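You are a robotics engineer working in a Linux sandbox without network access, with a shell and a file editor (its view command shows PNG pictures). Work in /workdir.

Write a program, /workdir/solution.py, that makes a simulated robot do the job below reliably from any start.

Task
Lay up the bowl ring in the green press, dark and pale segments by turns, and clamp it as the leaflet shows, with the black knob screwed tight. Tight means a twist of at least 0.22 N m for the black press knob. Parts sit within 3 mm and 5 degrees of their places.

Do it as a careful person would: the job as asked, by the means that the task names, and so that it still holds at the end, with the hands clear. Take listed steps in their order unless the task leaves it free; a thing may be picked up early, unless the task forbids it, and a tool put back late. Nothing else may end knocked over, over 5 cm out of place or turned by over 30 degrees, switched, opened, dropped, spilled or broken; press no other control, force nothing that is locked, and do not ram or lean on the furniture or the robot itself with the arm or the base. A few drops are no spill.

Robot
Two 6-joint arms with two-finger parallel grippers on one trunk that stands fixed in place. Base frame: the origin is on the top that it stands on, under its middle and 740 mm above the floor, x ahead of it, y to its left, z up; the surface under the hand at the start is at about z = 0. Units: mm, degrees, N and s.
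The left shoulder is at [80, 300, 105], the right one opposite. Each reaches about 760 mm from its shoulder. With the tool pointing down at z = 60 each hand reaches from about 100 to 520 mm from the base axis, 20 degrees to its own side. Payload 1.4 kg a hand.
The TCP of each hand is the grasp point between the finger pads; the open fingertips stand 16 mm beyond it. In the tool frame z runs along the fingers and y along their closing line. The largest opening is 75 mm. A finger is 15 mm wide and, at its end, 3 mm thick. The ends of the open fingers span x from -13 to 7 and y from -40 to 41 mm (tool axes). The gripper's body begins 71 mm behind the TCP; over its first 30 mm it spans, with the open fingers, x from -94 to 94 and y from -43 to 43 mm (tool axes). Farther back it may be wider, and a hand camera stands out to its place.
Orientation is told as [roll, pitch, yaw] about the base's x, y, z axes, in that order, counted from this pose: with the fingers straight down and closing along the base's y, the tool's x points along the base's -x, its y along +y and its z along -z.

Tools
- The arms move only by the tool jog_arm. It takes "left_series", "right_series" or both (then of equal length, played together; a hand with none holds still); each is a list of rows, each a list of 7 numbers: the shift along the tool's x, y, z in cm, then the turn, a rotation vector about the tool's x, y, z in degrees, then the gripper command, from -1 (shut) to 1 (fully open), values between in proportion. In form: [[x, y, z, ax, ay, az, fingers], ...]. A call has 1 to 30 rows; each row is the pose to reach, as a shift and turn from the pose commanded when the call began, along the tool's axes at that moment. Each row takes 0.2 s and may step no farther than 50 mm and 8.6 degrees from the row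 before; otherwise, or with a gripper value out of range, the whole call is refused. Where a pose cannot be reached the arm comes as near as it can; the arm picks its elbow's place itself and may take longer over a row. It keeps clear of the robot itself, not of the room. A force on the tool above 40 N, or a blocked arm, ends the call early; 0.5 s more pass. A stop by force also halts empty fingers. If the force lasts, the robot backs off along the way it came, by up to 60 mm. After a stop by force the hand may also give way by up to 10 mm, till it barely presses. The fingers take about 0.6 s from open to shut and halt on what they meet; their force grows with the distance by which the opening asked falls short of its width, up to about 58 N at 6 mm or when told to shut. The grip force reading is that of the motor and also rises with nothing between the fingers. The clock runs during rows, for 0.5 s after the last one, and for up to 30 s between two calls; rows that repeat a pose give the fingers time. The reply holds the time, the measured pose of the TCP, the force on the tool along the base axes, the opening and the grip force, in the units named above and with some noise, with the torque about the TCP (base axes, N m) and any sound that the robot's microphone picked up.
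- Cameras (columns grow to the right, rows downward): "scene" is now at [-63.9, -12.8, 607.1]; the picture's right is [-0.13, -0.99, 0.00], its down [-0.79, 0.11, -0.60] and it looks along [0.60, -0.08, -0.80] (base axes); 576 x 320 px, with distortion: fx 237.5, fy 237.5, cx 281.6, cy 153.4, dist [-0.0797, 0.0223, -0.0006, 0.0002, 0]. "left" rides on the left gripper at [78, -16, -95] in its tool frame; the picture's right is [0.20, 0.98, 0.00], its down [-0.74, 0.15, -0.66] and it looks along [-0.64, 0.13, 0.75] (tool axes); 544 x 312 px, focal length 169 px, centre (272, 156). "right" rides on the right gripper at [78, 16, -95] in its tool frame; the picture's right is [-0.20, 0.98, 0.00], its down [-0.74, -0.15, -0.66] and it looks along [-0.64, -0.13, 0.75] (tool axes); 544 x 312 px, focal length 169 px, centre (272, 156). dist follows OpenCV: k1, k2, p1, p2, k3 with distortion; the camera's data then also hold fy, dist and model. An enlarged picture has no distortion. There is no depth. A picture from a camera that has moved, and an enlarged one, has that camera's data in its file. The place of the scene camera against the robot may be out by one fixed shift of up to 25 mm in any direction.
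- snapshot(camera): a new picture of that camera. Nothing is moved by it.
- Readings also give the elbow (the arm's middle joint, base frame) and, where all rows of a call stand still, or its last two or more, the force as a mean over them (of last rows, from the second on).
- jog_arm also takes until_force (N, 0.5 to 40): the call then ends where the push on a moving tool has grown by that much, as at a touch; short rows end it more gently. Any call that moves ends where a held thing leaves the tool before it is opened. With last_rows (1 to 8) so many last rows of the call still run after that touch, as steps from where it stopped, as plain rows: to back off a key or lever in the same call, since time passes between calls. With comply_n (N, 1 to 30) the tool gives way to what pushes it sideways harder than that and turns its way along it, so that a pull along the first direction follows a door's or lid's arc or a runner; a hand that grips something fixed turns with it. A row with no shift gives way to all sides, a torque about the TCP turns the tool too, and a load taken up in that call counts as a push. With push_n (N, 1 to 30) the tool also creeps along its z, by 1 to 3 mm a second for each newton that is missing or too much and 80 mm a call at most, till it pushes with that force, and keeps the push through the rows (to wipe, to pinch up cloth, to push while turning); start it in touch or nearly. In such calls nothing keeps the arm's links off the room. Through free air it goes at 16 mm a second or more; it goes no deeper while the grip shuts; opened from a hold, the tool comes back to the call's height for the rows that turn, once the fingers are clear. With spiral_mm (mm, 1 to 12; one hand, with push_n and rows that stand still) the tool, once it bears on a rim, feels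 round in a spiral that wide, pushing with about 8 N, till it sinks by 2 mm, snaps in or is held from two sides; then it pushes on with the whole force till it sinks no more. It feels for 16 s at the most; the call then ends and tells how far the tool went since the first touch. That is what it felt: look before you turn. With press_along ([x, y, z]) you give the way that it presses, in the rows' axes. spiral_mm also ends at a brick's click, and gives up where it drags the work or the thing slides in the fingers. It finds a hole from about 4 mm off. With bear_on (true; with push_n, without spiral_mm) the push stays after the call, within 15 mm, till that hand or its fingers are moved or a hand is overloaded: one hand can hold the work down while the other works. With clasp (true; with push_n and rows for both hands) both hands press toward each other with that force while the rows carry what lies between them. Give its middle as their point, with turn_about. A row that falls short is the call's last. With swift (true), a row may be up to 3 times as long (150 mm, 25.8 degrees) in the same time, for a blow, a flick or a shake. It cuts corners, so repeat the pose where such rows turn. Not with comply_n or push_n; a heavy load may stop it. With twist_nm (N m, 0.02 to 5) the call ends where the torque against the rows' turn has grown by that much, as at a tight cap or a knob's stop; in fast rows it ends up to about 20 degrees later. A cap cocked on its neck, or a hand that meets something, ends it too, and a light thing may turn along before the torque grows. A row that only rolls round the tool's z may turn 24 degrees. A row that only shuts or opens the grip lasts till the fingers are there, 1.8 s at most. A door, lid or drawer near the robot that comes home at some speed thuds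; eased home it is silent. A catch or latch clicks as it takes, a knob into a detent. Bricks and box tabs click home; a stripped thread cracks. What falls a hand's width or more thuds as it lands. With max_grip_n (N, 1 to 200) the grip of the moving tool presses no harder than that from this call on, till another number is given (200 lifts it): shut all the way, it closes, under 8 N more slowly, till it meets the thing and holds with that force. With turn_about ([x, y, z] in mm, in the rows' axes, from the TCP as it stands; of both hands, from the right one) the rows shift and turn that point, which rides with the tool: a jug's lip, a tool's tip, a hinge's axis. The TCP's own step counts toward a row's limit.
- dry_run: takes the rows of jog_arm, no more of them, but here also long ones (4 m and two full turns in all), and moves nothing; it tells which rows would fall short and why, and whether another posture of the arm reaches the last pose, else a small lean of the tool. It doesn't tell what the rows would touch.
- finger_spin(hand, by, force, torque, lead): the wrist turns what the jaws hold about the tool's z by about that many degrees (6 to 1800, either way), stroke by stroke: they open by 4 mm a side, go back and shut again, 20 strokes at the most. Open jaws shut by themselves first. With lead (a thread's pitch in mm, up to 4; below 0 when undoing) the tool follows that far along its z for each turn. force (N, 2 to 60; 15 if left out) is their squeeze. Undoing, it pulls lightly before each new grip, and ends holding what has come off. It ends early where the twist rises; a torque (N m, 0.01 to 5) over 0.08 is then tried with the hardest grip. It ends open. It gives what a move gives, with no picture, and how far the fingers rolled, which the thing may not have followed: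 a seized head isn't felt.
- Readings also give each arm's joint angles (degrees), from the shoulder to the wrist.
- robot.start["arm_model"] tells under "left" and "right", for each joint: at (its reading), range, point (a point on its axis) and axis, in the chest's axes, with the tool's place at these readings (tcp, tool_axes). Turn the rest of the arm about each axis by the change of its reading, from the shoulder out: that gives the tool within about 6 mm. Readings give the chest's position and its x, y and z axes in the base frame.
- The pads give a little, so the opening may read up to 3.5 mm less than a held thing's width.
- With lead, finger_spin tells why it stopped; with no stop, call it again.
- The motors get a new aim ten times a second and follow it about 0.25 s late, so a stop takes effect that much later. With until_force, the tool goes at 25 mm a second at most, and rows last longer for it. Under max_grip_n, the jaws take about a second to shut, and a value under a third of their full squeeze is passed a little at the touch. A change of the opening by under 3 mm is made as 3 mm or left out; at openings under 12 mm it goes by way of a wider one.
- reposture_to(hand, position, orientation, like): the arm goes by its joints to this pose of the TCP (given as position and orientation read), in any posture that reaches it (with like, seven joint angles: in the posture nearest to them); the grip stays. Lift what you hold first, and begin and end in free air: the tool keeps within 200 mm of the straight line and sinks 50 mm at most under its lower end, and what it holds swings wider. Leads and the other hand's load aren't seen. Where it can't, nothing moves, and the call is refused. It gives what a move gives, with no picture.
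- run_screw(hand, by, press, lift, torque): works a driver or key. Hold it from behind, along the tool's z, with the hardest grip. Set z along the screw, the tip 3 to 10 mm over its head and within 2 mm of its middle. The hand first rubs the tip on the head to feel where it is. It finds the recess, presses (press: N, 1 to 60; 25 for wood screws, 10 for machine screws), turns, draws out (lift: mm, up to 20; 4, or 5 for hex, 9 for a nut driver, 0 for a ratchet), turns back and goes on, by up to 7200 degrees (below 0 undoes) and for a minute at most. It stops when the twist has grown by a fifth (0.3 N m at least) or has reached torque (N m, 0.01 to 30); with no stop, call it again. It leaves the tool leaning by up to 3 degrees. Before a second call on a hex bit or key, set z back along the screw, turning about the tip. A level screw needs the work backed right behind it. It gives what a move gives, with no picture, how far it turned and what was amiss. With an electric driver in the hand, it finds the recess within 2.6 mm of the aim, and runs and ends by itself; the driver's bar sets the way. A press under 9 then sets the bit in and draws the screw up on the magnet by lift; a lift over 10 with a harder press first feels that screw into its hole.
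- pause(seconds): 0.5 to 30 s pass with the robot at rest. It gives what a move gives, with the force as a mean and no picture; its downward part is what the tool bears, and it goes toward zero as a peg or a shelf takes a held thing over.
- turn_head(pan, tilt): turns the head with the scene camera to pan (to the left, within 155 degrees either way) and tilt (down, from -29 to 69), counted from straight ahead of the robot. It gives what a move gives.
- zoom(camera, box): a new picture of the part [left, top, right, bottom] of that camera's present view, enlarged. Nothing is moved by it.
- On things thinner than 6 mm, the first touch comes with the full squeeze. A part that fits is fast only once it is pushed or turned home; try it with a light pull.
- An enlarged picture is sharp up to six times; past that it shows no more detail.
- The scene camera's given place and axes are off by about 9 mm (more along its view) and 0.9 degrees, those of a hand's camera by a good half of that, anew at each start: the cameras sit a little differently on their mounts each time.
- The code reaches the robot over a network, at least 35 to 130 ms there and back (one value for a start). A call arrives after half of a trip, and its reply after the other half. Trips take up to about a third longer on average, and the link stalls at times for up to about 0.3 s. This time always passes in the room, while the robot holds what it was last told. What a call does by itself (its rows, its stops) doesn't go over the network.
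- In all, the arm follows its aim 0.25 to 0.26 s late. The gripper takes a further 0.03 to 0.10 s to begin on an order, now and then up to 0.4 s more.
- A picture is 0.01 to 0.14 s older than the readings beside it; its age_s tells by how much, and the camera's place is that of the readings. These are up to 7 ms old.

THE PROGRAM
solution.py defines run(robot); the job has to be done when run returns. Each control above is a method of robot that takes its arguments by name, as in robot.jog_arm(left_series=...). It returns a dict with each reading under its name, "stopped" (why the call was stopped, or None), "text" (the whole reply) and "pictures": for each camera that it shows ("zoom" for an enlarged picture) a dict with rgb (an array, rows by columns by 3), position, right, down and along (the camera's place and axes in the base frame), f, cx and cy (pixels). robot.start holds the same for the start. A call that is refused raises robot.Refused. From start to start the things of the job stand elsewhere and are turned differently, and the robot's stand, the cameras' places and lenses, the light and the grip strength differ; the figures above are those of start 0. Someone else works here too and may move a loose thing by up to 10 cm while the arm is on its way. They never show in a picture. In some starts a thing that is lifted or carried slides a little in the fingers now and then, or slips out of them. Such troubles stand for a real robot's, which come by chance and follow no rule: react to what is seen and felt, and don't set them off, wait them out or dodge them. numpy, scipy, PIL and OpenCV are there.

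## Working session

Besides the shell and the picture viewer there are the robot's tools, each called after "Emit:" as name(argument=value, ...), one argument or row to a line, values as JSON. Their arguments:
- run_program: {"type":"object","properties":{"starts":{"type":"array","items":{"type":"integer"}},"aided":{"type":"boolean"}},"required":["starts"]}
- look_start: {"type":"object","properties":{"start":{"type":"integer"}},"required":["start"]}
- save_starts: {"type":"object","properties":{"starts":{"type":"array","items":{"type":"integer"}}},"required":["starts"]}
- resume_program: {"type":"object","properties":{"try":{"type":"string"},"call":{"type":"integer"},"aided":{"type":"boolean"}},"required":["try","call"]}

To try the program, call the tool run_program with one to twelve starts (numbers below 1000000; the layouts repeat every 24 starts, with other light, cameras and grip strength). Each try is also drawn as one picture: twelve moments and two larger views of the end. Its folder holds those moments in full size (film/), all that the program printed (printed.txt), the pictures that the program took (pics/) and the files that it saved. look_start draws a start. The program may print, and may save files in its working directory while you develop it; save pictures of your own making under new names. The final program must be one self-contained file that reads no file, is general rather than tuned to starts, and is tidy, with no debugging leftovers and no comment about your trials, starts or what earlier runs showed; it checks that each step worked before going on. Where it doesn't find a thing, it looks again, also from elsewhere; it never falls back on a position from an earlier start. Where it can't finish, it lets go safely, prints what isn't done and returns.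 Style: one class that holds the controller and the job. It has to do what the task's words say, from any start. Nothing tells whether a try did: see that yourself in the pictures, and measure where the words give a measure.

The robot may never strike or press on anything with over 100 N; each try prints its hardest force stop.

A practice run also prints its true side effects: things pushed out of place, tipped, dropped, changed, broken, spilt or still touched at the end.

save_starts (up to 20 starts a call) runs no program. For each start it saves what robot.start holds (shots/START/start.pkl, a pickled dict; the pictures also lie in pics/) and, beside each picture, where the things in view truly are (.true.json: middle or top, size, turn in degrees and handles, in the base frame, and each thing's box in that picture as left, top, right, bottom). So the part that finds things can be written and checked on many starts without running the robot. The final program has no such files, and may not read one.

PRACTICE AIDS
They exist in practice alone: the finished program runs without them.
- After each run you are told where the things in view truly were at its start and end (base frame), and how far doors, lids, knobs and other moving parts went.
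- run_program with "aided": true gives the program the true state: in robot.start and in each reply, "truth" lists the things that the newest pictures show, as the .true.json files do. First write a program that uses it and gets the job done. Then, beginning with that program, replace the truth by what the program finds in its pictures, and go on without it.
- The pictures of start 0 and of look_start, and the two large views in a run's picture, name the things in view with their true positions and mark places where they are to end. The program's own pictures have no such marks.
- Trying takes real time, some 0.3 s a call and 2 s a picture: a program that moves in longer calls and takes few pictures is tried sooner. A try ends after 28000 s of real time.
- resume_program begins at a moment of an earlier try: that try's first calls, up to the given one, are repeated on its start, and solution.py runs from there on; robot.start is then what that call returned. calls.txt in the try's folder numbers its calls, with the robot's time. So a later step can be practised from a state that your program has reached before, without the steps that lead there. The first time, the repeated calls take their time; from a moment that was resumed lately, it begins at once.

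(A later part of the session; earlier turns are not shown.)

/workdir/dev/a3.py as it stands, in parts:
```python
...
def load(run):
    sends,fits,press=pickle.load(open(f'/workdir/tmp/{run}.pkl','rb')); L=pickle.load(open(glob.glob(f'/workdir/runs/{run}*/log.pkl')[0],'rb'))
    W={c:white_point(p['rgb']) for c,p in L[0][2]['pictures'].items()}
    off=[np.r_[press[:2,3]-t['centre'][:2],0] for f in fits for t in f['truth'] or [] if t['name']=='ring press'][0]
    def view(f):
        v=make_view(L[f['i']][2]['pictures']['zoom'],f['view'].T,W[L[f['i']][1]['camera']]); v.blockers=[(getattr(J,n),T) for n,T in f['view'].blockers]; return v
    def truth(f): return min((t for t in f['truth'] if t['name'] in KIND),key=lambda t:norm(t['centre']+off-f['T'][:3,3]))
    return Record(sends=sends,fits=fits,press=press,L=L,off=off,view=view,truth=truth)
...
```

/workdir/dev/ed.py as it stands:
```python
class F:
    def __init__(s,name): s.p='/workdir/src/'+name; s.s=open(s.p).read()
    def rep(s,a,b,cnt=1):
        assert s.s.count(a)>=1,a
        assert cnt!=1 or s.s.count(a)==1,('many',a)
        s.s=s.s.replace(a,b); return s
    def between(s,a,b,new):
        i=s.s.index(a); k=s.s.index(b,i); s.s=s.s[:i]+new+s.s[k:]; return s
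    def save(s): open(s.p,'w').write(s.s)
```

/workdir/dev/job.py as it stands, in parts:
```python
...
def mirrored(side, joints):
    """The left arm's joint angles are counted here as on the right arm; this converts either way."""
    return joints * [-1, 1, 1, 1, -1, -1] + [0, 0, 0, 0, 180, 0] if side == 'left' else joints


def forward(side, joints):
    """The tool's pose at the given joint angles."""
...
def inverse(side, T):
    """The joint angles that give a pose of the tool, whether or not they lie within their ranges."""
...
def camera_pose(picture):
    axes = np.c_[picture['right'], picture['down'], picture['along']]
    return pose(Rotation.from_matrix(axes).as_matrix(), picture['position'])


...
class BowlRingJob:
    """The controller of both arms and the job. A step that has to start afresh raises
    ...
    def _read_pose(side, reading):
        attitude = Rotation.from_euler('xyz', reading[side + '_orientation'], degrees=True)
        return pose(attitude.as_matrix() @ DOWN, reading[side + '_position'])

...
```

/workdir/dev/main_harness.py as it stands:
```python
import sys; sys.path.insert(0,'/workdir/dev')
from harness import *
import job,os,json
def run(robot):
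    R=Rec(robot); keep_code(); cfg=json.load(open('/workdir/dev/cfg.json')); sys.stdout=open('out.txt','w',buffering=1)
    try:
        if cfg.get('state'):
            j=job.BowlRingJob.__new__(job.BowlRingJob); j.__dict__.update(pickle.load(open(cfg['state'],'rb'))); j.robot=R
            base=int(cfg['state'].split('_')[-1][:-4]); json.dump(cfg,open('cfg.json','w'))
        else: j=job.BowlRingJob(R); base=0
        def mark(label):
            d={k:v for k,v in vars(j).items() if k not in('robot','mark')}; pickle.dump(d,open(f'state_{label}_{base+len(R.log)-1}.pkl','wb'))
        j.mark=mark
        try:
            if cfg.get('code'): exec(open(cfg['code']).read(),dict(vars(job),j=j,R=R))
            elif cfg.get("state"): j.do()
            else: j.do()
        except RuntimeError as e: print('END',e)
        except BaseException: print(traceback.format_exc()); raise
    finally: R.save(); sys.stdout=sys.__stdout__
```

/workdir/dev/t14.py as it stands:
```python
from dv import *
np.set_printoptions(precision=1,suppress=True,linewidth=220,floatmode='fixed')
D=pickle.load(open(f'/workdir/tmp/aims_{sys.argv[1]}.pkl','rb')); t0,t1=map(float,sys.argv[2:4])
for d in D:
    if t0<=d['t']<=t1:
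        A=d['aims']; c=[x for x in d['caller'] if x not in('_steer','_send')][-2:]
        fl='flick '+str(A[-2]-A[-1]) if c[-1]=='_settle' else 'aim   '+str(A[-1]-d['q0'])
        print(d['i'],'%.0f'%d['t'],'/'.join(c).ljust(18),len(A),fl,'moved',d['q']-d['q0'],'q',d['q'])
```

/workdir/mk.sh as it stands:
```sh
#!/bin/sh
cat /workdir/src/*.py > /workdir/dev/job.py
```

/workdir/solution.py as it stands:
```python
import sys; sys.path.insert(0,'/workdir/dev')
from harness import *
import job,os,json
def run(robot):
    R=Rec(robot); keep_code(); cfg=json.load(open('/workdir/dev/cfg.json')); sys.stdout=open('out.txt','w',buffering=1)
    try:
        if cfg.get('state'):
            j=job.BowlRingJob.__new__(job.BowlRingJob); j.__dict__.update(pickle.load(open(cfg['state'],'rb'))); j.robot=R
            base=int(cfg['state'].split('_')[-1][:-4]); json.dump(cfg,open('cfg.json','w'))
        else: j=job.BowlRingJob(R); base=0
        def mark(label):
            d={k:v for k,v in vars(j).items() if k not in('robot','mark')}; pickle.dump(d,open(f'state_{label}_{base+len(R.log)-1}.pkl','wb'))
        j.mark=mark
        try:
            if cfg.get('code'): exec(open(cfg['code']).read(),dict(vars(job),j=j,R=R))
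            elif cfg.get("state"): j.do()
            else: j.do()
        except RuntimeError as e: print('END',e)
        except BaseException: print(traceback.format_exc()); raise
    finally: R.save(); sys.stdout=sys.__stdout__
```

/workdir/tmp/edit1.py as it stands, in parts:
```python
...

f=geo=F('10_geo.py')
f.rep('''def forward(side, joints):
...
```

View /workdir/tmp/m.png

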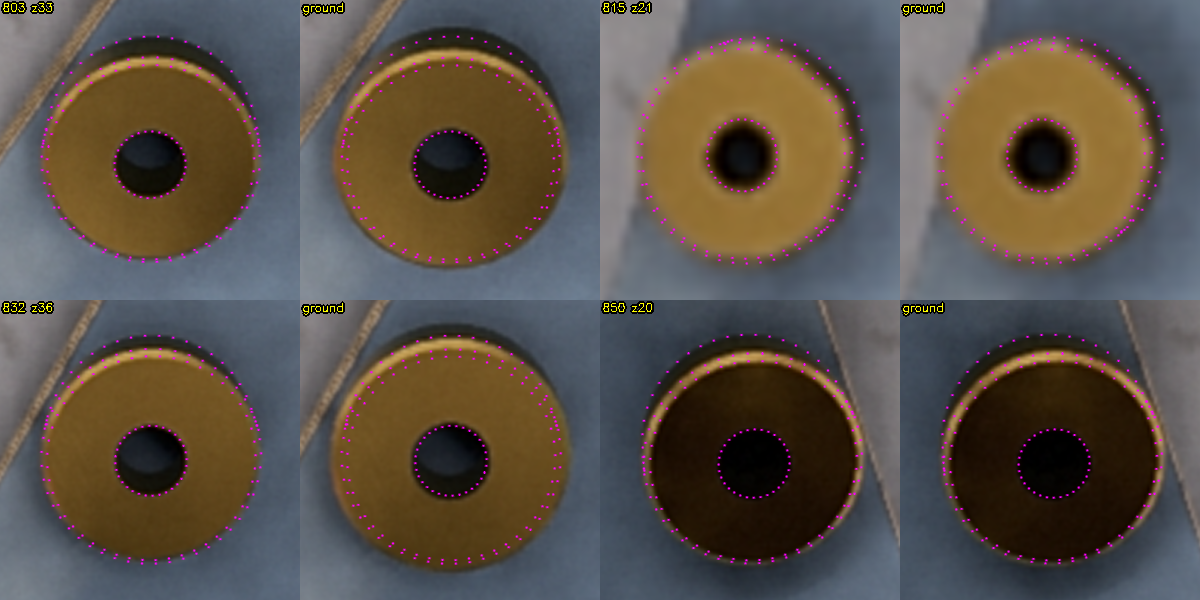

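```bash
cd /workdir/dev; export OMP_NUM_THREADS=1; python - <<'E'
from dv import *
L=pickle.load(open('/workdir/runs/019_start22/log.pkl','rb'))
mount=inv(BowlRingJob._read_pose('left',L[0][2]))@camera_pose(L[0][2]['pictures']['left'])
for i in (803,815,817,830,832,845,847,850):
    n,k,r=L[i]; p=r['pictures']['zoom']; pr=L[i-1][2]
    q=mirrored('left',np.delete(pr['left_joint angles'],2))
    print(i,L[i-1][0],q,pr['left_joint angles'][2],'cam from pic',np.array(p['position']),'from reading',(BowlRingJob._read_pose('left',pr)@mount)[:3,3],'fk',(forward('left',q)@mount)[:3,3],p.get('age_s'),inverse('left',camera_pose(p)@inv(mount)))
E
grep -n "collar" ../runs/019_start22/out.txt | head -30; ls ../tmp/aims_019* ; python t14.py 019_start22 880 905 | cut -c1-230
```

```text
803 jog_arm [   4.5   60.3   24.3   79.9  100.6 -108.6] 0.0 cam from pic [641.3 224.5 214.3] from reading [640.38 224.75 214.03] fk [640.4  224.13 213.8 ] 0.046 [   4.52   61.22   22.4    80.85  100.62 -108.72]
815 jog_arm [ 10.2  39.5  55.8  63.1 114.9 -84.7] 0.0 cam from pic [551.7 244.5 266.2] from reading [551.37 244.96 266.91] fk [551.41 245.17 266.69] 0.053 [ 10.11  39.59  55.74  63.24 114.85 -84.82]
817 jog_arm [   6.8   59.6   27.8   81.   104.7 -102.6] 0.0 cam from pic [625.7 236.4 207.9] from reading [625.16 236.77 207.57] fk [625.32 237.2  206.81] 0.032 [   6.7    59.83   27.13   81.3   104.69 -102.73]
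830 jog_arm [  9.9  37.3  62.   59.4 115.  -84.9] 0.0 cam from pic [545.8 241.6 255.5] from reading [545.33 241.77 255.53] fk [545.14 241.54 255.68] 0.05 [  9.89  37.46  61.77  59.53 114.96 -84.99]
832 jog_arm [   6.8   60.5   25.4   80.3  104.7 -102.4] 0.0 cam from pic [629.5 237.  212.3] from reading [628.96 237.39 212.2 ] fk [628.94 237.49 212.01] 0.039 [   6.73   60.91   24.52   80.7   104.63 -102.51]
845 jog_arm [  9.8  40.   54.8  63.9 114.9 -85.1] 0.0 cam from pic [553.5 241.9 267.7] from reading [552.69 241.92 267.63] fk [552.81 242.08 267.5 ] 0.048 [  9.76  40.2   54.44  64.05 114.9  -85.17]
847 jog_arm [  1.3  52.9  36.2  73.2  88.7 -85.5] 0.0 cam from pic [589.1 191.1 189.3] from reading [588.57 191.44 189.05] fk [588.38 191.32 189.16] 0.032 [  1.27  53.12  35.79  73.32  88.7  -85.6 ]
850 jog_arm [-11.5  59.3  29.6  82.   78.1 109.4] 0.0 cam from pic [610.7 323.6 190.8] from reading [609.82 322.69 190.71] fk [610.08 322.75 191.05] 0.028 [-11.4   59.77  28.76  82.4   78.09 109.43]
301:collar left [612. 256.  33.] direct 1.5 18 879.8
302:  take collar 26 [ 6.6 -1.  14.7  0.4 -1.5 -0.5]
304:Starting this step afresh: the fingers missed the brass collar.
305:collar left [606. 253.  25.] direct 0.8 11 897.3
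306:  take collar 26 [ 5.7 -0.5  8.   0.4 -0.8 -0.3]
308:Starting this step afresh: the fingers missed the brass collar.
309:collar left [613. 254.  36.] direct 2.2 21 915.3
310:  take collar 26 [ 5.4  3.4 10.8  0.3 -1.2 -0.3]
312:Starting this step afresh: the fingers missed the brass collar.
313:collar left [605. 252.  20.] direct 2.2 18 940.6
314:  take collar 26 [ 2.7  0.4  2.6 -1.1  0.1 -0.1]
315:  load collar 0.87 118 [ 0.4  0.1 -0.6 -0.2 -0.2  0.1]
317:  load collar 0.87 118 [ 0.  -0.   0.  -0.  -0.1  0.1]
../tmp/aims_019_start0.pkl
../tmp/aims_019_start10.pkl
../tmp/aims_019_start12.pkl
../tmp/aims_019_start13.pkl
../tmp/aims_019_start17.pkl
../tmp/aims_019_start2.pkl
../tmp/aims_019_start22.pkl
../tmp/aims_019_start8.pkl
804 882 _travel/_follow    6 aim   [ 3.6  5.8 -2.9  4.5  8.2  4.7] moved [ 3.4  4.2  1.9 -1.6  7.0  3.8] q [   7.9   65.4   24.3   79.3  107.6 -104.9]
805 883 _settle/_follow    2 aim   [-0.7 -4.1  1.3  3.6  1.2  0.0] moved [-0.4 -3.9  2.6  2.2  0.3  0.0] q [   7.6   61.5   26.9   81.5  107.9 -104.9]
806 885 _glide/_follow     5 aim   [ 0.0  4.4  2.3 -3.2  0.0  0.0] moved [ 0.1  1.3  4.7 -3.9  0.0  0.0] q [   7.7   62.8   31.6   77.6  107.9 -104.9]
807 886 _take/_settle      3 flick [ 0.0  0.0  0.0 -2.8  3.8  0.0] moved [ 0.1  0.1  0.8 -1.0  0.9 -0.0] q [   7.8   62.9   32.4   76.6  108.8 -104.9]
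808 887 _take/_settle      3 flick [ 0.0 -4.2  0.0 -1.6  2.2  1.3] moved [ 0.1 -1.8  2.2 -1.2  0.3  0.1] q [   7.9   61.1   34.6   75.4  109.0 -104.8]
809 888 _take/_settle      3 flick [-2.0  4.0 -3.2  1.8 -4.0 -2.9] moved [-0.2  0.3  0.1  0.1 -1.0 -0.5] q [   7.7   61.4   34.7   75.5  108.0 -105.3]
810 889 _take/_settle      3 flick [-1.7  3.5 -3.8  1.6 -1.4 -1.8] moved [-0.1  0.8  1.0 -0.2  0.1 -0.1] q [   7.6   62.1   35.7   75.3  108.1 -105.4]
811 890 _take/_let_go      1 aim   [0.0 0.0 0.0 0.0 0.0 0.0] moved [ 0.0 -0.2  0.6 -0.4  0.1  0.1] q [   7.6   61.9   36.3   74.9  108.2 -105.3]
812 891 _let_go/_set_grip  3 aim   [0.0 0.0 0.0 0.0 0.0 0.0] moved [ 0.0 -0.0  0.1 -0.0 -0.0  0.0] q [   7.6   61.9   36.4   74.9  108.2 -105.3]
813 892 _glide/_follow     3 aim   [  0.7   6.0 -16.4  11.9   0.0   0.9] moved [  0.2   2.8 -12.7   4.3   0.0   0.3] q [   7.8   64.7   23.7   79.2  108.2 -105.0]
814 895 _travel/_follow    9 aim   [  2.7 -26.2  32.9 -17.2   8.0  21.2] moved [  2.4 -25.2  32.1 -16.1   6.7  20.3] q [ 10.2  39.5  55.8  63.1 114.9 -84.7]
816 897 _travel/_follow    8 aim   [ -3.9  21.9 -30.4  20.2 -10.9 -18.7] moved [ -3.4  20.0 -28.0  17.8 -10.1 -17.8] q [   6.8   59.5   27.8   81.0  104.7 -102.6]
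818 899 _travel/_follow    3 aim   [-2.1  5.2 -4.6  4.2 -4.7 -8.3] moved [-1.7  3.1 -2.9 -0.8 -4.0 -7.5] q [   5.0   62.9   24.2   80.5  100.7 -110.2]
819 900 _settle/_follow    2 aim   [ 0.0 -2.5  2.2  3.7  0.0  0.0] moved [ 0.1 -1.3  2.3  0.8 -0.0 -0.1] q [   5.0   61.7   26.5   81.3  100.7 -110.3]
820 901 _take/_settle      3 flick [0.0 3.1 0.0 4.9 1.5 0.0] moved [ 0.1  0.5  2.1 -0.1  0.1  0.0] q [   5.2   62.2   28.6   81.2  100.8 -110.2]
821 902 _glide/_follow     3 aim   [-0.8  2.3  2.8 -2.3  0.0 -1.0] moved [-0.2  1.1  2.9 -1.5  0.0 -0.3] q [   5.0   63.3   31.4   79.7  100.8 -110.5]
822 904 _take/_settle      3 flick [ 0.0 -4.1  0.0 -2.4  2.4  0.0] moved [ 0.1 -1.7  2.6 -1.7  0.3  0.0] q [   5.1   61.6   34.0   78.0  101.1 -110.5]
823 905 _take/_settle      3 flick [-1.3 -3.1 -2.6 -1.1 -1.5 -1.5] moved [-0.0 -0.8  0.7 -0.7 -0.1 -0.2] q [   5.0   60.7   34.7   77.3  101.0 -110.7]
```

```bash
cd /workdir
cmp solution.py dev/main_harness.py; cat dev/cfg.json
```

```text
{}
```

Emit:
run_program(
  starts=[2,8,10,13,17,6],
  aided=true,
)

```text
start 2: the program crashed; ended at 421 s after 316 calls; force stops 0; side effects: ring plate is still touched; picture: runs/021_start2/film.png
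truly, at the start (base frame, mm): walnut segment middle [302.0, 459.0, 25.0], turned 179.0 degrees; maple segment middle [268.0, 412.0, 19.0], turned -159.0 degrees; walnut segment middle [251.0, 306.0, 11.0], turned -70.0 degrees; maple segment middle [389.0, 493.0, 20.0], turned 44.0 degrees; walnut segment middle [396.0, 355.0, 25.0], turned -96.0 degrees; maple segment middle [392.0, 266.0, 25.0], turned 147.0 degrees; walnut segment middle [528.0, 474.0, 25.0], turned -135.0 degrees; maple segment middle [268.0, 75.0, 21.0], turned 162.0 degrees; walnut segment middle [261.0, -90.0, 11.0], turned 97.0 degrees; maple segment middle [295.0, -169.0, 25.0], turned -82.0 degrees; clear press plate middle [510.0, -70.0, 33.0], turned -90.0 degrees; brass collar middle [633.0, 55.0, 13.0], turned 91.0 degrees; black press knob middle [376.0, -198.0, 25.0], turned -125.0 degrees; wheel tray middle [230.0, 920.0, 163.0], turned 89.0 degrees; truck chassis middle [460.0, 900.0, 149.0], turned 92.0 degrees; truck chassis middle [460.0, 900.0, 167.0], turned 91.0 degrees
truly, at the end (base frame, mm): walnut segment middle [368.0, 93.0, 39.0], turned 126.0 degrees; maple segment middle [471.0, 92.0, 39.0], turned -126.0 degrees; walnut segment middle [439.0, 191.0, 39.0], turned 162.0 degrees; maple segment middle [400.0, 191.0, 39.0], turned 18.0 degrees; walnut segment middle [484.0, 130.0, 39.0], turned -90.0 degrees; maple segment middle [356.0, 130.0, 39.0], turned 90.0 degrees; walnut segment middle [439.0, 69.0, 39.0], turned -163.0 degrees; maple segment middle [399.0, 69.0, 39.0], turned 161.0 degrees; walnut segment middle [368.0, 167.0, 39.0], turned 54.0 degrees; maple segment middle [472.0, 168.0, 39.0], turned -54.0 degrees; clear press plate middle [510.0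, -70.0, 33.0], turned -90.0 degrees; brass collar middle [633.0, 55.0, 13.0], turned 91.0 degrees; black press knob middle [376.0, -198.0, 25.0], turned -125.0 degrees; bowl ring board middle [450.0, 130.0, 11.0], turned -90.0 degrees; ring press middle [420.0, 130.0, 57.0], turned -90.0 degrees; bowl ring leaflet middle [791.0, 123.0, 133.0], turned -96.0 degrees
Traceback (most recent call last):
  File "solution.py", line 17, in run
    else: j.do()
          ~~~~^^
  File "/workdir/dev/job.py", line 1717, in do
    self._assemble()
    ~~~~~~~~~~~~~~^^
  File "/workdir/dev/job.py", line 1710, in _assemble
    self._step(kind)
    ~~~~~~~~~~^^^^^^
  File "/workdir/dev/job.py", line 1690, in _step
    self._take(plan)
    ~~~~~~~~~~^^^^^^
  File "/workdir/dev/job.py", line 1386, in _take
    self._glide(arm, shift(30 * Z) @ self._tool(arm))
    ~~~~~~~~~~~^^^^^^^^^^^^^^^^^^^^^^^^^^^^^^^^^^^^^^
  File "/workdir/dev/job.py", line 820, in _glide
    self._follow(arm, np.where(leeway(path)[:, None] > -0.5, path, ends[0] + share * (ends[1] - ends[0])), hold)
    ~~~~~~~~~~~~^^^^^^^^^^^^^^^^^^^^^^^^^^^^^^^^^^^^^^^^^^^^^^^^^^^^^^^^^^^^^^^^^^^^^^^^^^^^^^^^^^^^^^^^^^^^^^^^
  File "/workdir/dev/job.py", line 758, in _follow
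    self._steer(arm, aims, hold)
    ~~~~~~~~~~~^^^^^^^^^^^^^^^^^
  File "/workdir/dev/job.py", line 737, in _steer
    aims = aims + PLATE_SAG * jacobian(lambda q: forward(arm.side, q) @ arm.load.held, np.array(aims))[:, 2]
                              ~~~~~~~~^^^^^^^^^^^^^^^^^^^^^^^^^^^^^^^^^^^^^^^^^^^^^^^^^^^^^^^^^^^^^^^^
  File "/workdir/dev/job.py", line 137, in jacobian
    return np.stack([difference(function(at + d), here) / step for d in np.eye(len(at)) * step], -1)
                                         ~~~^~~
ValueError: operands could not be broadcast together with shapes (4,6) (4,)

start 8: the program crashed; ended at 462 s after 353 calls; force stops 0; side effects: ring plate is still touched; picture: runs/021_start8/film.png
truly, at the start (base frame, mm): walnut segment middle [255.0, 448.0, 11.0], turned -72.0 degrees; maple segment middle [326.0, 344.0, 25.0], turned 0.0 degrees; walnut segment middle [251.0, 308.0, 11.0], turned -19.0 degrees; maple segment middle [396.0, 430.0, 25.0], turned 82.0 degrees; walnut segment middle [439.0, 351.0, 25.0], turned -29.0 degrees; maple segment middle [383.0, 323.0, 25.0], turned -94.0 degrees; walnut segment middle [470.0, 468.0, 25.0], turned -16.0 degrees; maple segment middle [248.0, -83.0, 11.0], turned 109.0 degrees; walnut segment middle [325.0, -95.0, 25.0], turned 82.0 degrees; maple segment middle [325.0, -170.0, 25.0], turned -96.0 degrees; clear press plate middle [510.0, -70.0, 33.0], turned -90.0 degrees; brass collar middle [560.0, 333.0, 19.0], turned 174.0 degrees; black press knob middle [439.0, -231.0, 18.0], turned -116.0 degrees; ring press middle [420.0, 130.0, 57.0], turned -90.0 degrees; bowl ring board middle [450.0, 130.0, 11.0], turned -90.0 degrees; orange t-shirt middle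 [800.0, -298.0, 43.0], its own corners (two of the hem, then the upper outer ends) [[694.0, -276.0, 8.0], [915.0, -247.0, 17.0], [860.0, -302.0, 7.0], [767.0, -302.0, 7.0]], the middle of its top edge [896.0, -326.0, 8.0], 17% lying open
truly, at the end (base frame, mm): walnut segment middle [441.0, 69.0, 39.0], turned 18.0 degrees; maple segment middle [472.0, 167.0, 39.0], turned -54.0 degrees; maple segment middle [401.0, 191.0, 39.0], turned 17.0 degrees; walnut segment middle [441.0, 190.0, 39.0], turned -18.0 degrees; maple segment middle [472.0, 92.0, 39.0], turned -126.0 degrees; walnut segment middle [484.0, 130.0, 39.0], turned -90.0 degrees; maple segment middle [356.0, 131.0, 39.0], turned 90.0 degrees; walnut segment middle [369.0, 92.0, 39.0], turned 126.0 degrees; maple segment middle [400.0, 69.0, 39.0], turned 162.0 degrees; clear press plate middle [510.0, -70.0, 33.0], turned -90.0 degrees; brass collar middle [560.0, 333.0, 19.0], turned 174.0 degrees; black press knob middle [439.0, -232.0, 17.0], turned -120.0 degrees; bowl ring board middle [450.0, 130.0, 11.0], turned -90.0 degrees; ring press middle [420.0, 130.0, 57.0], turned -90.0 degrees; bowl ring leaflet middle [773.0, 83.0, 133.0], turned -94.0 degrees; plywood crate middle [800.0, -290.0, 28.0], turned 180.0 degrees
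Traceback (most recent call last):
  File "solution.py", line 17, in run
    else: j.do()
          ~~~~^^
  File "/workdir/dev/job.py", line 1717, in do
    self._assemble()
    ~~~~~~~~~~~~~~^^
  File "/workdir/dev/job.py", line 1710, in _assemble
    self._step(kind)
    ~~~~~~~~~~^^^^^^
  File "/workdir/dev/job.py", line 1690, in _step
    self._take(plan)
    ~~~~~~~~~~^^^^^^
  File "/workdir/dev/job.py", line 1386, in _take
    self._glide(arm, shift(30 * Z) @ self._tool(arm))
    ~~~~~~~~~~~^^^^^^^^^^^^^^^^^^^^^^^^^^^^^^^^^^^^^^
  File "/workdir/dev/job.py", line 820, in _glide
    self._follow(arm, np.where(leeway(path)[:, None] > -0.5, path, ends[0] + share * (ends[1] - ends[0])), hold)
    ~~~~~~~~~~~~^^^^^^^^^^^^^^^^^^^^^^^^^^^^^^^^^^^^^^^^^^^^^^^^^^^^^^^^^^^^^^^^^^^^^^^^^^^^^^^^^^^^^^^^^^^^^^^^
  File "/workdir/dev/job.py", line 758, in _follow
    self._steer(arm, aims, hold)
    ~~~~~~~~~~~^^^^^^^^^^^^^^^^^
  File "/workdir/dev/job.py", line 737, in _steer
    aims = aims + PLATE_SAG * jacobian(lambda q: forward(arm.side, q) @ arm.load.held, np.array(aims))[:, 2]
                              ~~~~~~~~^^^^^^^^^^^^^^^^^^^^^^^^^^^^^^^^^^^^^^^^^^^^^^^^^^^^^^^^^^^^^^^^
  File "/workdir/dev/job.py", line 137, in jacobian
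    return np.stack([difference(function(at + d), here) / step for d in np.eye(len(at)) * step], -1)
                                         ~~~^~~
ValueError: operands could not be broadcast together with shapes (4,6) (4,)

start 10: the program crashed; ended at 677 s after 494 calls; force stops 1, the hardest at 40 N; side effects: ring plate is still touched; picture: runs/021_start10/film.png
truly, at the start (base frame, mm): walnut segment middle [305.0, 456.0, 25.0], turned 32.0 degrees; maple segment middle [282.0, 367.0, 25.0], turned -61.0 degrees; walnut segment middle [245.0, 299.0, 11.0], turned 75.0 degrees; maple segment middle [396.0, 430.0, 25.0], turned 82.0 degrees; walnut segment middle [396.0, 355.0, 25.0], turned -96.0 degrees; maple segment middle [377.0, 283.0, 25.0], turned 99.0 degrees; walnut segment middle [480.0, 455.0, 25.0], turned -138.0 degrees; maple segment middle [287.0, -30.0, 25.0], turned 68.0 degrees; walnut segment middle [339.0, -94.0, 25.0], turned 110.0 degrees; maple segment middle [319.0, -200.0, 25.0], turned -85.0 degrees; clear press plate middle [510.0, -70.0, 33.0], turned -90.0 degrees; brass collar middle [627.0, 123.0, 13.0], turned 26.0 degrees; black press knob middle [447.0, -241.0, 20.0], turned -175.0 degrees; ring press middle [420.0, 130.0, 57.0], turned -90.0 degrees; bowl ring board middle [450.0, 130.0, 11.0], turned -90.0 degrees; bowl ring leaflet middle [768.0, 129.0, 133.0], turned -94.0 degrees
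truly, at the end (base frame, mm): walnut segment middle [439.0, 191.0, 39.0], turned -18.0 degrees; maple segment middle [472.0, 92.0, 39.0], turned -126.0 degrees; walnut segment middle [484.0, 129.0, 39.0], turned -90.0 degrees; maple segment middle [400.0, 191.0, 39.0], turned 18.0 degrees; walnut segment middle [439.0, 69.0, 39.0], turned -162.0 degrees; maple segment middle [400.0, 69.0, 39.0], turned 162.0 degrees; walnut segment middle [368.0, 93.0, 39.0], turned 125.0 degrees; maple segment middle [356.0, 131.0, 39.0], turned 90.0 degrees; walnut segment middle [368.0, 168.0, 39.0], turned 54.0 degrees; maple segment middle [472.0, 168.0, 39.0], turned -54.0 degrees; clear press plate middle [511.0, -70.0, 33.0], turned -90.0 degrees; brass collar middle [628.0, 123.0, 13.0], turned 25.0 degrees; black press knob middle [447.0, -241.0, 20.0], turned -175.0 degrees; bowl ring board middle [450.0, 130.0, 11.0], turned -90.0 degrees; ring press middle [420.0, 130.0, 57.0], turned -90.0 degrees; bowl ring leaflet middle [768.0, 129.0, 133.0], turned -94.0 degrees
Traceback (most recent call last):
  File "solution.py", line 17, in run
    else: j.do()
          ~~~~^^
  File "/workdir/dev/job.py", line 1717, in do
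    self._assemble()
    ~~~~~~~~~~~~~~^^
  File "/workdir/dev/job.py", line 1710, in _assemble
    self._step(kind)
    ~~~~~~~~~~^^^^^^
  File "/workdir/dev/job.py", line 1690, in _step
    self._take(plan)
    ~~~~~~~~~~^^^^^^
  File "/workdir/dev/job.py", line 1386, in _take
    self._glide(arm, shift(30 * Z) @ self._tool(arm))
    ~~~~~~~~~~~^^^^^^^^^^^^^^^^^^^^^^^^^^^^^^^^^^^^^^
  File "/workdir/dev/job.py", line 820, in _glide
    self._follow(arm, np.where(leeway(path)[:, None] > -0.5, path, ends[0] + share * (ends[1] - ends[0])), hold)
    ~~~~~~~~~~~~^^^^^^^^^^^^^^^^^^^^^^^^^^^^^^^^^^^^^^^^^^^^^^^^^^^^^^^^^^^^^^^^^^^^^^^^^^^^^^^^^^^^^^^^^^^^^^^^
  File "/workdir/dev/job.py", line 758, in _follow
    self._steer(arm, aims, hold)
    ~~~~~~~~~~~^^^^^^^^^^^^^^^^^
  File "/workdir/dev/job.py", line 737, in _steer
    aims = aims + PLATE_SAG * jacobian(lambda q: forward(arm.side, q) @ arm.load.held, np.array(aims))[:, 2]
                              ~~~~~~~~^^^^^^^^^^^^^^^^^^^^^^^^^^^^^^^^^^^^^^^^^^^^^^^^^^^^^^^^^^^^^^^^
  File "/workdir/dev/job.py", line 137, in jacobian
    return np.stack([difference(function(at + d), here) / step for d in np.eye(len(at)) * step], -1)
                                         ~~~^~~
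ValueError: operands could not be broadcast together with shapes (4,6) (4,)

start 13: the program crashed; ended at 444 s after 332 calls; force stops 0; side effects: ring plate is still touched; picture: runs/021_start13/film.png
truly, at the start (base frame, mm): walnut segment middle [265.0, 55.0, 19.0], turned 7.0 degrees; maple segment middle [292.0, -27.0, 25.0], turned -138.0 degrees; walnut segment middle [255.0, -80.0, 11.0], turned 77.0 degrees; maple segment middle [371.0, 77.0, 25.0], turned -28.0 degrees; walnut segment middle [396.0, 5.0, 25.0], turned -96.0 degrees; maple segment middle [396.0, -70.0, 25.0], turned -90.0 degrees; walnut segment middle [512.0, 89.0, 25.0], turned -110.0 degrees; maple segment middle [325.0, -370.0, 25.0], turned -82.0 degrees; walnut segment middle [251.0, -489.0, 11.0], turned -27.0 degrees; maple segment middle [325.0, -520.0, 25.0], turned -96.0 degrees; clear press plate middle [510.0, -420.0, 33.0], turned -90.0 degrees; brass collar middle [517.0, -84.0, 19.0], turned -6.0 degrees; black press knob middle [455.0, -539.0, 25.0], turned -110.0 degrees; truck chassis middle [460.0, 550.0, 149.0], turned 92.0 degrees; truck chassis middle [460.0, 550.0, 167.0], turned 91.0 degrees; truck chassis middle [460.0, 550.0, 185.0], turned 92.0 degrees
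truly, at the end (base frame, mm): walnut segment middle [439.0, -159.0, 39.0], turned -18.0 degrees; maple segment middle [400.0, -281.0, 39.0], turned 162.0 degrees; walnut segment middle [484.0, -220.0, 39.0], turned -89.0 degrees; maple segment middle [356.0, -220.0, 39.0], turned 90.0 degrees; walnut segment middle [440.0, -281.0, 39.0], turned -162.0 degrees; maple segment middle [472.0, -258.0, 39.0], turned -126.0 degrees; walnut segment middle [369.0, -258.0, 39.0], turned 126.0 degrees; maple segment middle [472.0, -182.0, 39.0], turned -54.0 degrees; walnut segment middle [368.0, -182.0, 39.0], turned 54.0 degrees; maple segment middle [400.0, -159.0, 39.0], turned 18.0 degrees; clear press plate middle [509.0, -420.0, 33.0], turned -90.0 degrees; brass collar middle [517.0, -84.0, 19.0], turned -6.0 degrees; bowl ring board middle [450.0, -220.0, 11.0], turned -90.0 degrees; ring press middle [420.0, -220.0, 57.0], turned -90.0 degrees; truck chassis middle [460.0, 550.0, 185.0], turned 92.0 degrees; truck chassis middle [460.0, 550.0, 167.0], turned 91.0 degrees
Traceback (most recent call last):
  File "solution.py", line 17, in run
    else: j.do()
          ~~~~^^
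  File "/workdir/dev/job.py", line 1717, in do
    self._assemble()
    ~~~~~~~~~~~~~~^^
  File "/workdir/dev/job.py", line 1710, in _assemble
    self._step(kind)
    ~~~~~~~~~~^^^^^^
  File "/workdir/dev/job.py", line 1690, in _step
    self._take(plan)
    ~~~~~~~~~~^^^^^^
  File "/workdir/dev/job.py", line 1386, in _take
    self._glide(arm, shift(30 * Z) @ self._tool(arm))
    ~~~~~~~~~~~^^^^^^^^^^^^^^^^^^^^^^^^^^^^^^^^^^^^^^
  File "/workdir/dev/job.py", line 820, in _glide
    self._follow(arm, np.where(leeway(path)[:, None] > -0.5, path, ends[0] + share * (ends[1] - ends[0])), hold)
    ~~~~~~~~~~~~^^^^^^^^^^^^^^^^^^^^^^^^^^^^^^^^^^^^^^^^^^^^^^^^^^^^^^^^^^^^^^^^^^^^^^^^^^^^^^^^^^^^^^^^^^^^^^^^
  File "/workdir/dev/job.py", line 758, in _follow
    self._steer(arm, aims, hold)
    ~~~~~~~~~~~^^^^^^^^^^^^^^^^^
  File "/workdir/dev/job.py", line 737, in _steer
    aims = aims + PLATE_SAG * jacobian(lambda q: forward(arm.side, q) @ arm.load.held, np.array(aims))[:, 2]
                              ~~~~~~~~^^^^^^^^^^^^^^^^^^^^^^^^^^^^^^^^^^^^^^^^^^^^^^^^^^^^^^^^^^^^^^^^
  File "/workdir/dev/job.py", line 137, in jacobian
    return np.stack([difference(function(at + d), here) / step for d in np.eye(len(at)) * step], -1)
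                                         ~~~^~~
ValueError: operands could not be broadcast together with shapes (4,6) (4,)

start 17: the program crashed; ended at 462 s after 336 calls; force stops 0; side effects: ring plate is still touched; picture: runs/021_start17/film.png
truly, at the start (base frame, mm): walnut segment middle [304.0, 430.0, 25.0], turned 114.0 degrees; maple segment middle [264.0, 361.0, 18.0], turned -161.0 degrees; walnut segment middle [339.0, 303.0, 25.0], turned -85.0 degrees; maple segment middle [370.0, 508.0, 11.0], turned 19.0 degrees; walnut segment middle [438.0, 366.0, 25.0], turned -95.0 degrees; maple segment middle [396.0, 280.0, 25.0], turned -90.0 degrees; walnut segment middle [477.0, 469.0, 25.0], turned -70.0 degrees; maple segment middle [254.0, -3.0, 11.0], turned -7.0 degrees; walnut segment middle [254.0, -114.0, 11.0], turned 133.0 degrees; maple segment middle [311.0, -206.0, 25.0], turned -131.0 degrees; clear press plate middle [510.0, -70.0, 33.0], turned -90.0 degrees; brass collar middle [562.0, 96.0, 19.0], turned 54.0 degrees; black press knob middle [423.0, -203.0, 25.0], turned 146.0 degrees; ring press middle [420.0, 130.0, 57.0], turned -90.0 degrees; bowl ring board middle [450.0, 130.0, 11.0], turned -90.0 degrees; bowl ring leaflet middle [787.0, 149.0, 133.0], turned -82.0 degrees
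truly, at the end (base frame, mm): walnut segment middle [368.0, 167.0, 39.0], turned 54.0 degrees; maple segment middle [356.0, 130.0, 39.0], turned 90.0 degrees; walnut segment middle [484.0, 131.0, 39.0], turned -89.0 degrees; maple segment middle [472.0, 93.0, 39.0], turned -125.0 degrees; walnut segment middle [439.0, 69.0, 39.0], turned -162.0 degrees; maple segment middle [400.0, 69.0, 39.0], turned 162.0 degrees; walnut segment middle [439.0, 191.0, 39.0], turned -17.0 degrees; walnut segment middle [368.0, 92.0, 39.0], turned 126.0 degrees; clear press plate middle [510.0, -69.0, 33.0], turned -90.0 degrees; brass collar middle [562.0, 96.0, 19.0], turned 54.0 degrees; black press knob middle [423.0, -203.0, 25.0], turned 146.0 degrees; bowl ring board middle [450.0, 130.0, 11.0], turned -90.0 degrees; ring press middle [420.0, 130.0, 57.0], turned -90.0 degrees; bowl ring leaflet middle [787.0, 149.0, 133.0], turned -82.0 degrees; plywood crate middle [800.0, -290.0, 28.0], turned 180.0 degrees; orange t-shirt middle [800.0, -298.0, 43.0], its own corners (two of the hem, then the upper outer ends) [[694.0, -276.0, 8.0], [915.0, -247.0, 17.0], [860.0, -302.0, 7.0], [767.0, -302.0, 7.0]], the middle of its top edge [896.0, -326.0, 8.0], 17% lying open
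Traceback (most recent call last):
  File "solution.py", line 17, in run
    else: j.do()
          ~~~~^^
  File "/workdir/dev/job.py", line 1717, in do
    self._assemble()
    ~~~~~~~~~~~~~~^^
  File "/workdir/dev/job.py", line 1710, in _assemble
    self._step(kind)
    ~~~~~~~~~~^^^^^^
  File "/workdir/dev/job.py", line 1690, in _step
    self._take(plan)
    ~~~~~~~~~~^^^^^^
  File "/workdir/dev/job.py", line 1386, in _take
    self._glide(arm, shift(30 * Z) @ self._tool(arm))
    ~~~~~~~~~~~^^^^^^^^^^^^^^^^^^^^^^^^^^^^^^^^^^^^^^
  File "/workdir/dev/job.py", line 820, in _glide
    self._follow(arm, np.where(leeway(path)[:, None] > -0.5, path, ends[0] + share * (ends[1] - ends[0])), hold)
    ~~~~~~~~~~~~^^^^^^^^^^^^^^^^^^^^^^^^^^^^^^^^^^^^^^^^^^^^^^^^^^^^^^^^^^^^^^^^^^^^^^^^^^^^^^^^^^^^^^^^^^^^^^^^
  File "/workdir/dev/job.py", line 758, in _follow
    self._steer(arm, aims, hold)
    ~~~~~~~~~~~^^^^^^^^^^^^^^^^^
  File "/workdir/dev/job.py", line 737, in _steer
    aims = aims + PLATE_SAG * jacobian(lambda q: forward(arm.side, q) @ arm.load.held, np.array(aims))[:, 2]
                              ~~~~~~~~^^^^^^^^^^^^^^^^^^^^^^^^^^^^^^^^^^^^^^^^^^^^^^^^^^^^^^^^^^^^^^^^
  File "/workdir/dev/job.py", line 137, in jacobian
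    return np.stack([difference(function(at + d), here) / step for d in np.eye(len(at)) * step], -1)
                                         ~~~^~~
ValueError: operands could not be broadcast together with shapes (4,6) (4,)

start 6: the program crashed; ended at 568 s after 427 calls; force stops 0; side effects: ring plate is still touched; picture: runs/021_start6/film.png
truly, at the start (base frame, mm): walnut segment middle [342.0, 439.0, 25.0], turned -112.0 degrees; maple segment middle [251.0, 402.0, 11.0], turned 101.0 degrees; walnut segment middle [318.0, 308.0, 25.0], turned -110.0 degrees; maple segment middle [412.0, 447.0, 25.0], turned 177.0 degrees; walnut segment middle [398.0, 375.0, 25.0], turned -6.0 degrees; maple segment middle [396.0, 280.0, 25.0], turned -90.0 degrees; walnut segment middle [491.0, 471.0, 25.0], turned -32.0 degrees; maple segment middle [253.0, -8.0, 11.0], turned -66.0 degrees; walnut segment middle [342.0, -110.0, 25.0], turned 173.0 degrees; maple segment middle [325.0, -201.0, 25.0], turned -19.0 degrees; clear press plate middle [510.0, -70.0, 33.0], turned -90.0 degrees; brass collar middle [514.0, 324.0, 19.0], turned -55.0 degrees; black press knob middle [405.0, -180.0, 25.0], turned -180.0 degrees; wheel tray middle [230.0, 920.0, 163.0], turned 89.0 degrees; truck chassis middle [460.0, 900.0, 149.0], turned 92.0 degrees; truck chassis middle [460.0, 900.0, 167.0], turned 91.0 degrees
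truly, at the end (base frame, mm): walnut segment middle [368.0, 92.0, 39.0], turned 126.0 degrees; maple segment middle [472.0, 168.0, 39.0], turned 125.0 degrees; walnut segment middle [440.0, 69.0, 39.0], turned -162.0 degrees; maple segment middle [356.0, 129.0, 39.0], turned 91.0 degrees; walnut segment middle [438.0, 191.0, 39.0], turned -17.0 degrees; maple segment middle [472.0, 92.0, 39.0], turned -126.0 degrees; walnut segment middle [484.0, 129.0, 39.0], turned -90.0 degrees; maple segment middle [400.0, 69.0, 39.0], turned 162.0 degrees; walnut segment middle [368.0, 167.0, 39.0], turned 55.0 degrees; clear press plate middle [511.0, -69.0, 33.0], turned -90.0 degrees; brass collar middle [514.0, 324.0, 19.0], turned -55.0 degrees; black press knob middle [405.0, -180.0, 25.0], turned 180.0 degrees; bowl ring board middle [450.0, 130.0, 11.0], turned -90.0 degrees; ring press middle [420.0, 130.0, 57.0], turned -90.0 degrees; bowl ring leaflet middle [789.0, 82.0, 133.0], turned -91.0 degrees; plywood crate middle [800.0, -290.0, 28.0], turned 180.0 degrees
Traceback (most recent call last):
  File "solution.py", line 17, in run
    else: j.do()
          ~~~~^^
  File "/workdir/dev/job.py", line 1717, in do
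    self._assemble()
    ~~~~~~~~~~~~~~^^
  File "/workdir/dev/job.py", line 1710, in _assemble
    self._step(kind)
    ~~~~~~~~~~^^^^^^
  File "/workdir/dev/job.py", line 1690, in _step
    self._take(plan)
    ~~~~~~~~~~^^^^^^
  File "/workdir/dev/job.py", line 1386, in _take
    self._glide(arm, shift(30 * Z) @ self._tool(arm))
    ~~~~~~~~~~~^^^^^^^^^^^^^^^^^^^^^^^^^^^^^^^^^^^^^^
  File "/workdir/dev/job.py", line 820, in _glide
    self._follow(arm, np.where(leeway(path)[:, None] > -0.5, path, ends[0] + share * (ends[1] - ends[0])), hold)
    ~~~~~~~~~~~~^^^^^^^^^^^^^^^^^^^^^^^^^^^^^^^^^^^^^^^^^^^^^^^^^^^^^^^^^^^^^^^^^^^^^^^^^^^^^^^^^^^^^^^^^^^^^^^^
  File "/workdir/dev/job.py", line 758, in _follow
    self._steer(arm, aims, hold)
    ~~~~~~~~~~~^^^^^^^^^^^^^^^^^
  File "/workdir/dev/job.py", line 737, in _steer
    aims = aims + PLATE_SAG * jacobian(lambda q: forward(arm.side, q) @ arm.load.held, np.array(aims))[:, 2]
                              ~~~~~~~~^^^^^^^^^^^^^^^^^^^^^^^^^^^^^^^^^^^^^^^^^^^^^^^^^^^^^^^^^^^^^^^^
  File "/workdir/dev/job.py", line 137, in jacobian
    return np.stack([difference(function(at + d), here) / step for d in np.eye(len(at)) * step], -1)
                                         ~~~^~~
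ValueError: operands could not be broadcast together with shapes (4,6) (4,)
```

```bash
cd /workdir/dev; python - <<'E'
from ed import F
F('10_geo.py').rep("np.eye(len(at)) * step","np.eye(at.shape[-1]) * step").save()
E
../mk.sh; for s in 2 8 10 13 17 6; do echo == $s; grep -E "^(dark|pale|plate|collar|knob|Starting|Giving|Not done|The ring|Turning)|FLAG|  down|  opening" ../runs/021_start$s/out.txt | cut -c1-170; done
```

```text
== 2
dark left [291. 441.  25.] direct 0.1 0 42.9
dark left [386. 336.  24.] direct 0.3 4 66.6
dark left [520. 455.  24.] direct 1.2 18 90.8
dark left [ 249. -112.   14.] direct 1.4 4 131.3
dark left [238. 287.  12.] transfer 10.0 28 155.9
  down [ 1.4  0.7  0.6  0.2 -0.8  0.3] 33
dark left [342. 337.  24.] direct 0.5 4 177.2
pale left [382. 247.  25.] direct 0.2 0 218.8
pale left [378. 473.  18.] direct 0.7 20 252.7
pale left [259.  52.  23.] direct 1.1 29 290.8
pale left [ 285. -193.   29.] direct 2.0 25 320.5
pale left [256. 394.  19.] transfer 7.2 11 349.6
  down [ 0.9 -0.1 -0.9 -0.2 -1.1  0.2] 21
pale left [310. 399.  24.] direct 2.5 14 372.2
plate left [500. -95.  35.] direct 4.6 39 415.4
== 8
dark left [419. 367.  25.] direct 0.2 0 39.4
dark left [450. 481.  24.] direct 0.5 11 59.9
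dark left [310. -84.  27.] direct 0.6 14 87.2
dark left [229. 321.  12.] direct 0.6 11 112.8
dark left [231. 460.  12.] transfer 10.3 25 142.2
  down [-0.5  0.7  1.3  0.2 -0.7  0.1] 36
dark left [457. 384.  24.] direct 0.7 7 165.2
pale left [362. 337.  25.] direct 0.3 7 215.6
pale left [305. 356.  25.] direct 0.2 4 245.2
pale left [373. 444.  24.] direct 0.1 1 270.1
pale right [ 319. -165.   22.] transfer 8.2 0 313.9
  down [ 0.3  3.1  5.3  0.8 -0.9  0.2] 3
pale left [321. -15.  26.] direct 0.4 4 337.6
pale left [233. -75.  13.] transfer 12.8 11 370.1
  down [ 1.7  1.2 -1.   0.3 -0.1  0.3] 60
pale left [296. -27.  25.] direct 0.6 2 405.8
Starting this step afresh: the clear plate is not where it was.
plate left [495. -59.  36.] direct 4.6 39 454.4
== 10
dark left [396. 365.  24.] direct 0.2 4 36.5
dark left [305. 465.  25.] direct 0.1 1 58.1
dark left [482. 463.  24.] direct 0.2 1 82.8
dark left [344. -88.  28.] direct 0.9 11 106.9
dark left [244. 307.  11.] transfer 16.5 23 130.0
  down [ 0.8  0.5  0.5 -0.1 -0.3 -0. ] 59
dark left [501. 399.  24.] transfer 14.4 18 160.8
  down [ 1.2 -0.8  1.6 -0.  -0.4 -0.2] 59
dark left [483. 382.  25.] transfer 16.7 11 190.4
  down [-1.8  1.8 -2.1 -0.   0.7  0.5] 60
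dark left [486. 365.  24.] transfer 18.4 14 221.7
  down [ 0.7 -0.5  1.4  0.1 -0.4 -0.1] 60
dark left [503. 417.  25.] transfer 20.5 18 253.3
  down [ 1.4  1.1  2.1  0.2 -0.9 -0. ] 60
dark left [482. 305.  24.] transfer 22.9 18 281.5
  down [ 0.5  0.9  2.6  0.3 -0.8  0.1] 60
dark left [486. 320.  25.] transfer 25.5 11 314.7
  down [ 0.1  1.1  0.5  0.1 -0.6  0.1] 60
dark left [515. 277.  23.] transfer 26.5 25 347.9
  down [ 2.3 -0.4  1.3  0.1 -1.2 -0.1] 60
dark left [486. 386.  25.] transfer 28.5 18 377.9
  down [ 1.2  3.3  2.   0.4 -0.8  0.3] 59
dark left [475. 305.  30.] transfer 33.8 46 412.7
Starting this step afresh: the left arm stopped in row 4 (left hand): the force on the tool passed its limit at 40 N (the readings are from after the stop); the commanded
dark left [476. 306.  28.] transfer 34.5 36 419.9
  down [ 0.6 -0.9  1.8  0.  -0.6 -0.2] 57
dark left [463. 325.  24.] direct 0.2 4 452.1
pale left [398. 439.  24.] direct 0.1 1 504.4
pale left [282. 376.  23.] direct 0.1 0 525.8
pale left [291. -24.  30.] direct 0.1 1 556.5
pale left [379. 291.  24.] direct 0.4 1 575.5
pale left [ 325. -197.   30.] direct 4.3 30 604.2
Starting this step afresh: the pale segment cannot go to its place in this grip.
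  down [ 4.  -1.4 -2.5 -0.7 -0.5  0.2] 22
pale left [322. -21.  28.] direct 0.2 0 631.0
plate left [517. -63.  37.] direct 4.0 35 671.6
== 13
dark right [243. -85.  13.] transfer 14.6 7 38.0
  down [ 0.3  2.   0.9 -1.  -0.4  0.2] 59
dark right [ 359. -459.   24.] direct 0.2 0 63.8
dark right [385.  -0.  27.] direct 0.2 4 86.7
dark right [255.  51.  23.] direct 0.6 21 121.1
dark right [502.  86.  27.] direct 6.2 33 142.4
dark right [ 237. -494.   12.] transfer 12.5 29 190.5
  down [ 0.3 -2.1  0.1 -0.6 -0.8  0.1] 33
dark right [ 364. -455.   24.] direct 0.2 0 217.0
pale right [ 313. -377.   25.] direct 0.1 1 265.9
pale right [281. -31.  28.] direct 0.1 0 298.6
pale right [385. -75.  26.] direct 0.1 0 341.0
pale right [ 312. -528.   25.] direct 0.2 2 368.0
pale right [361.  73.  28.] direct 1.0 7 398.1
plate right [ 498. -429.   32.] direct 0.4 7 439.9
== 17
dark left [340. 305.  24.] direct 0.2 4 43.1
dark left [301. 433.  24.] direct 0.1 0 64.7
dark left [437. 370.  24.] direct 0.3 7 85.5
dark left [ 261. -116.   14.] direct 0.3 7 109.7
dark left [475. 474.  24.] direct 0.4 1 133.1
pale left [257.  -5.  13.] direct 0.1 0 172.2
pale left [396. 284.  24.] direct 0.4 4 201.8
pale left [264. 362.  17.] direct 4.0 13 265.1
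pale left [ 318. -210.   29.] direct 7.5 25 299.7
Starting this step afresh: the pale segment cannot go to its place in this grip.
  down [ 1.6 -1.  -1.7 -0.  -0.3 -0. ] 10
pale left [322. -13.  28.] direct 0.4 7 326.2
Starting this step afresh: the pale segment is not where it was.
pale left [433. 530.   9.] transfer 12.8 11 364.1
Starting this step afresh: the left arm stopped in row 2 (left hand): the held thing left the tool; the commanded pose is now the measured one.
pale left [435. 438.  24.] direct 0.9 7 400.6
Starting this step afresh: the clear plate is not where it was.
plate left [517. -68.  36.] direct 4.7 39 453.8
== 6
dark left [318. 317.  24.] direct 0.1 4 39.5
dark left [398. 386.  25.] direct 0.1 0 80.5
dark left [489. 484.  25.] direct 0.1 4 103.6
dark left [339. 451.  24.] direct 0.3 1 171.3
dark left [ 352. -104.   28.] direct 1.5 18 197.4
pale left [397. 291.  24.] direct 0.1 4 240.6
pale left [410. 458.  26.] direct 0.2 1 298.5
pale left [ 338. -196.   30.] direct 4.7 30 327.0
pale left [260.  -3.  14.] transfer 10.0 35 366.6
  down [ 2.5  0.8 -1.2 -0.5 -0.5  0.2] 31
pale left [320.  -5.  27.] direct 0.4 0 392.2
pale left [246. 408.  10.] transfer 12.5 18 419.9
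  down [ 2.  -2.5  0.9 -0.3 -0.2 -0.8] 59
pale left [424. 422.  24.] transfer 14.1 11 447.5
  down [-0.9  2.5  1.4  0.6 -0.1  0.7] 60
pale left [418. 409.  23.] direct 0.9 11 478.4
plate left [521. -59.  37.] direct 4.0 35 562.3
```

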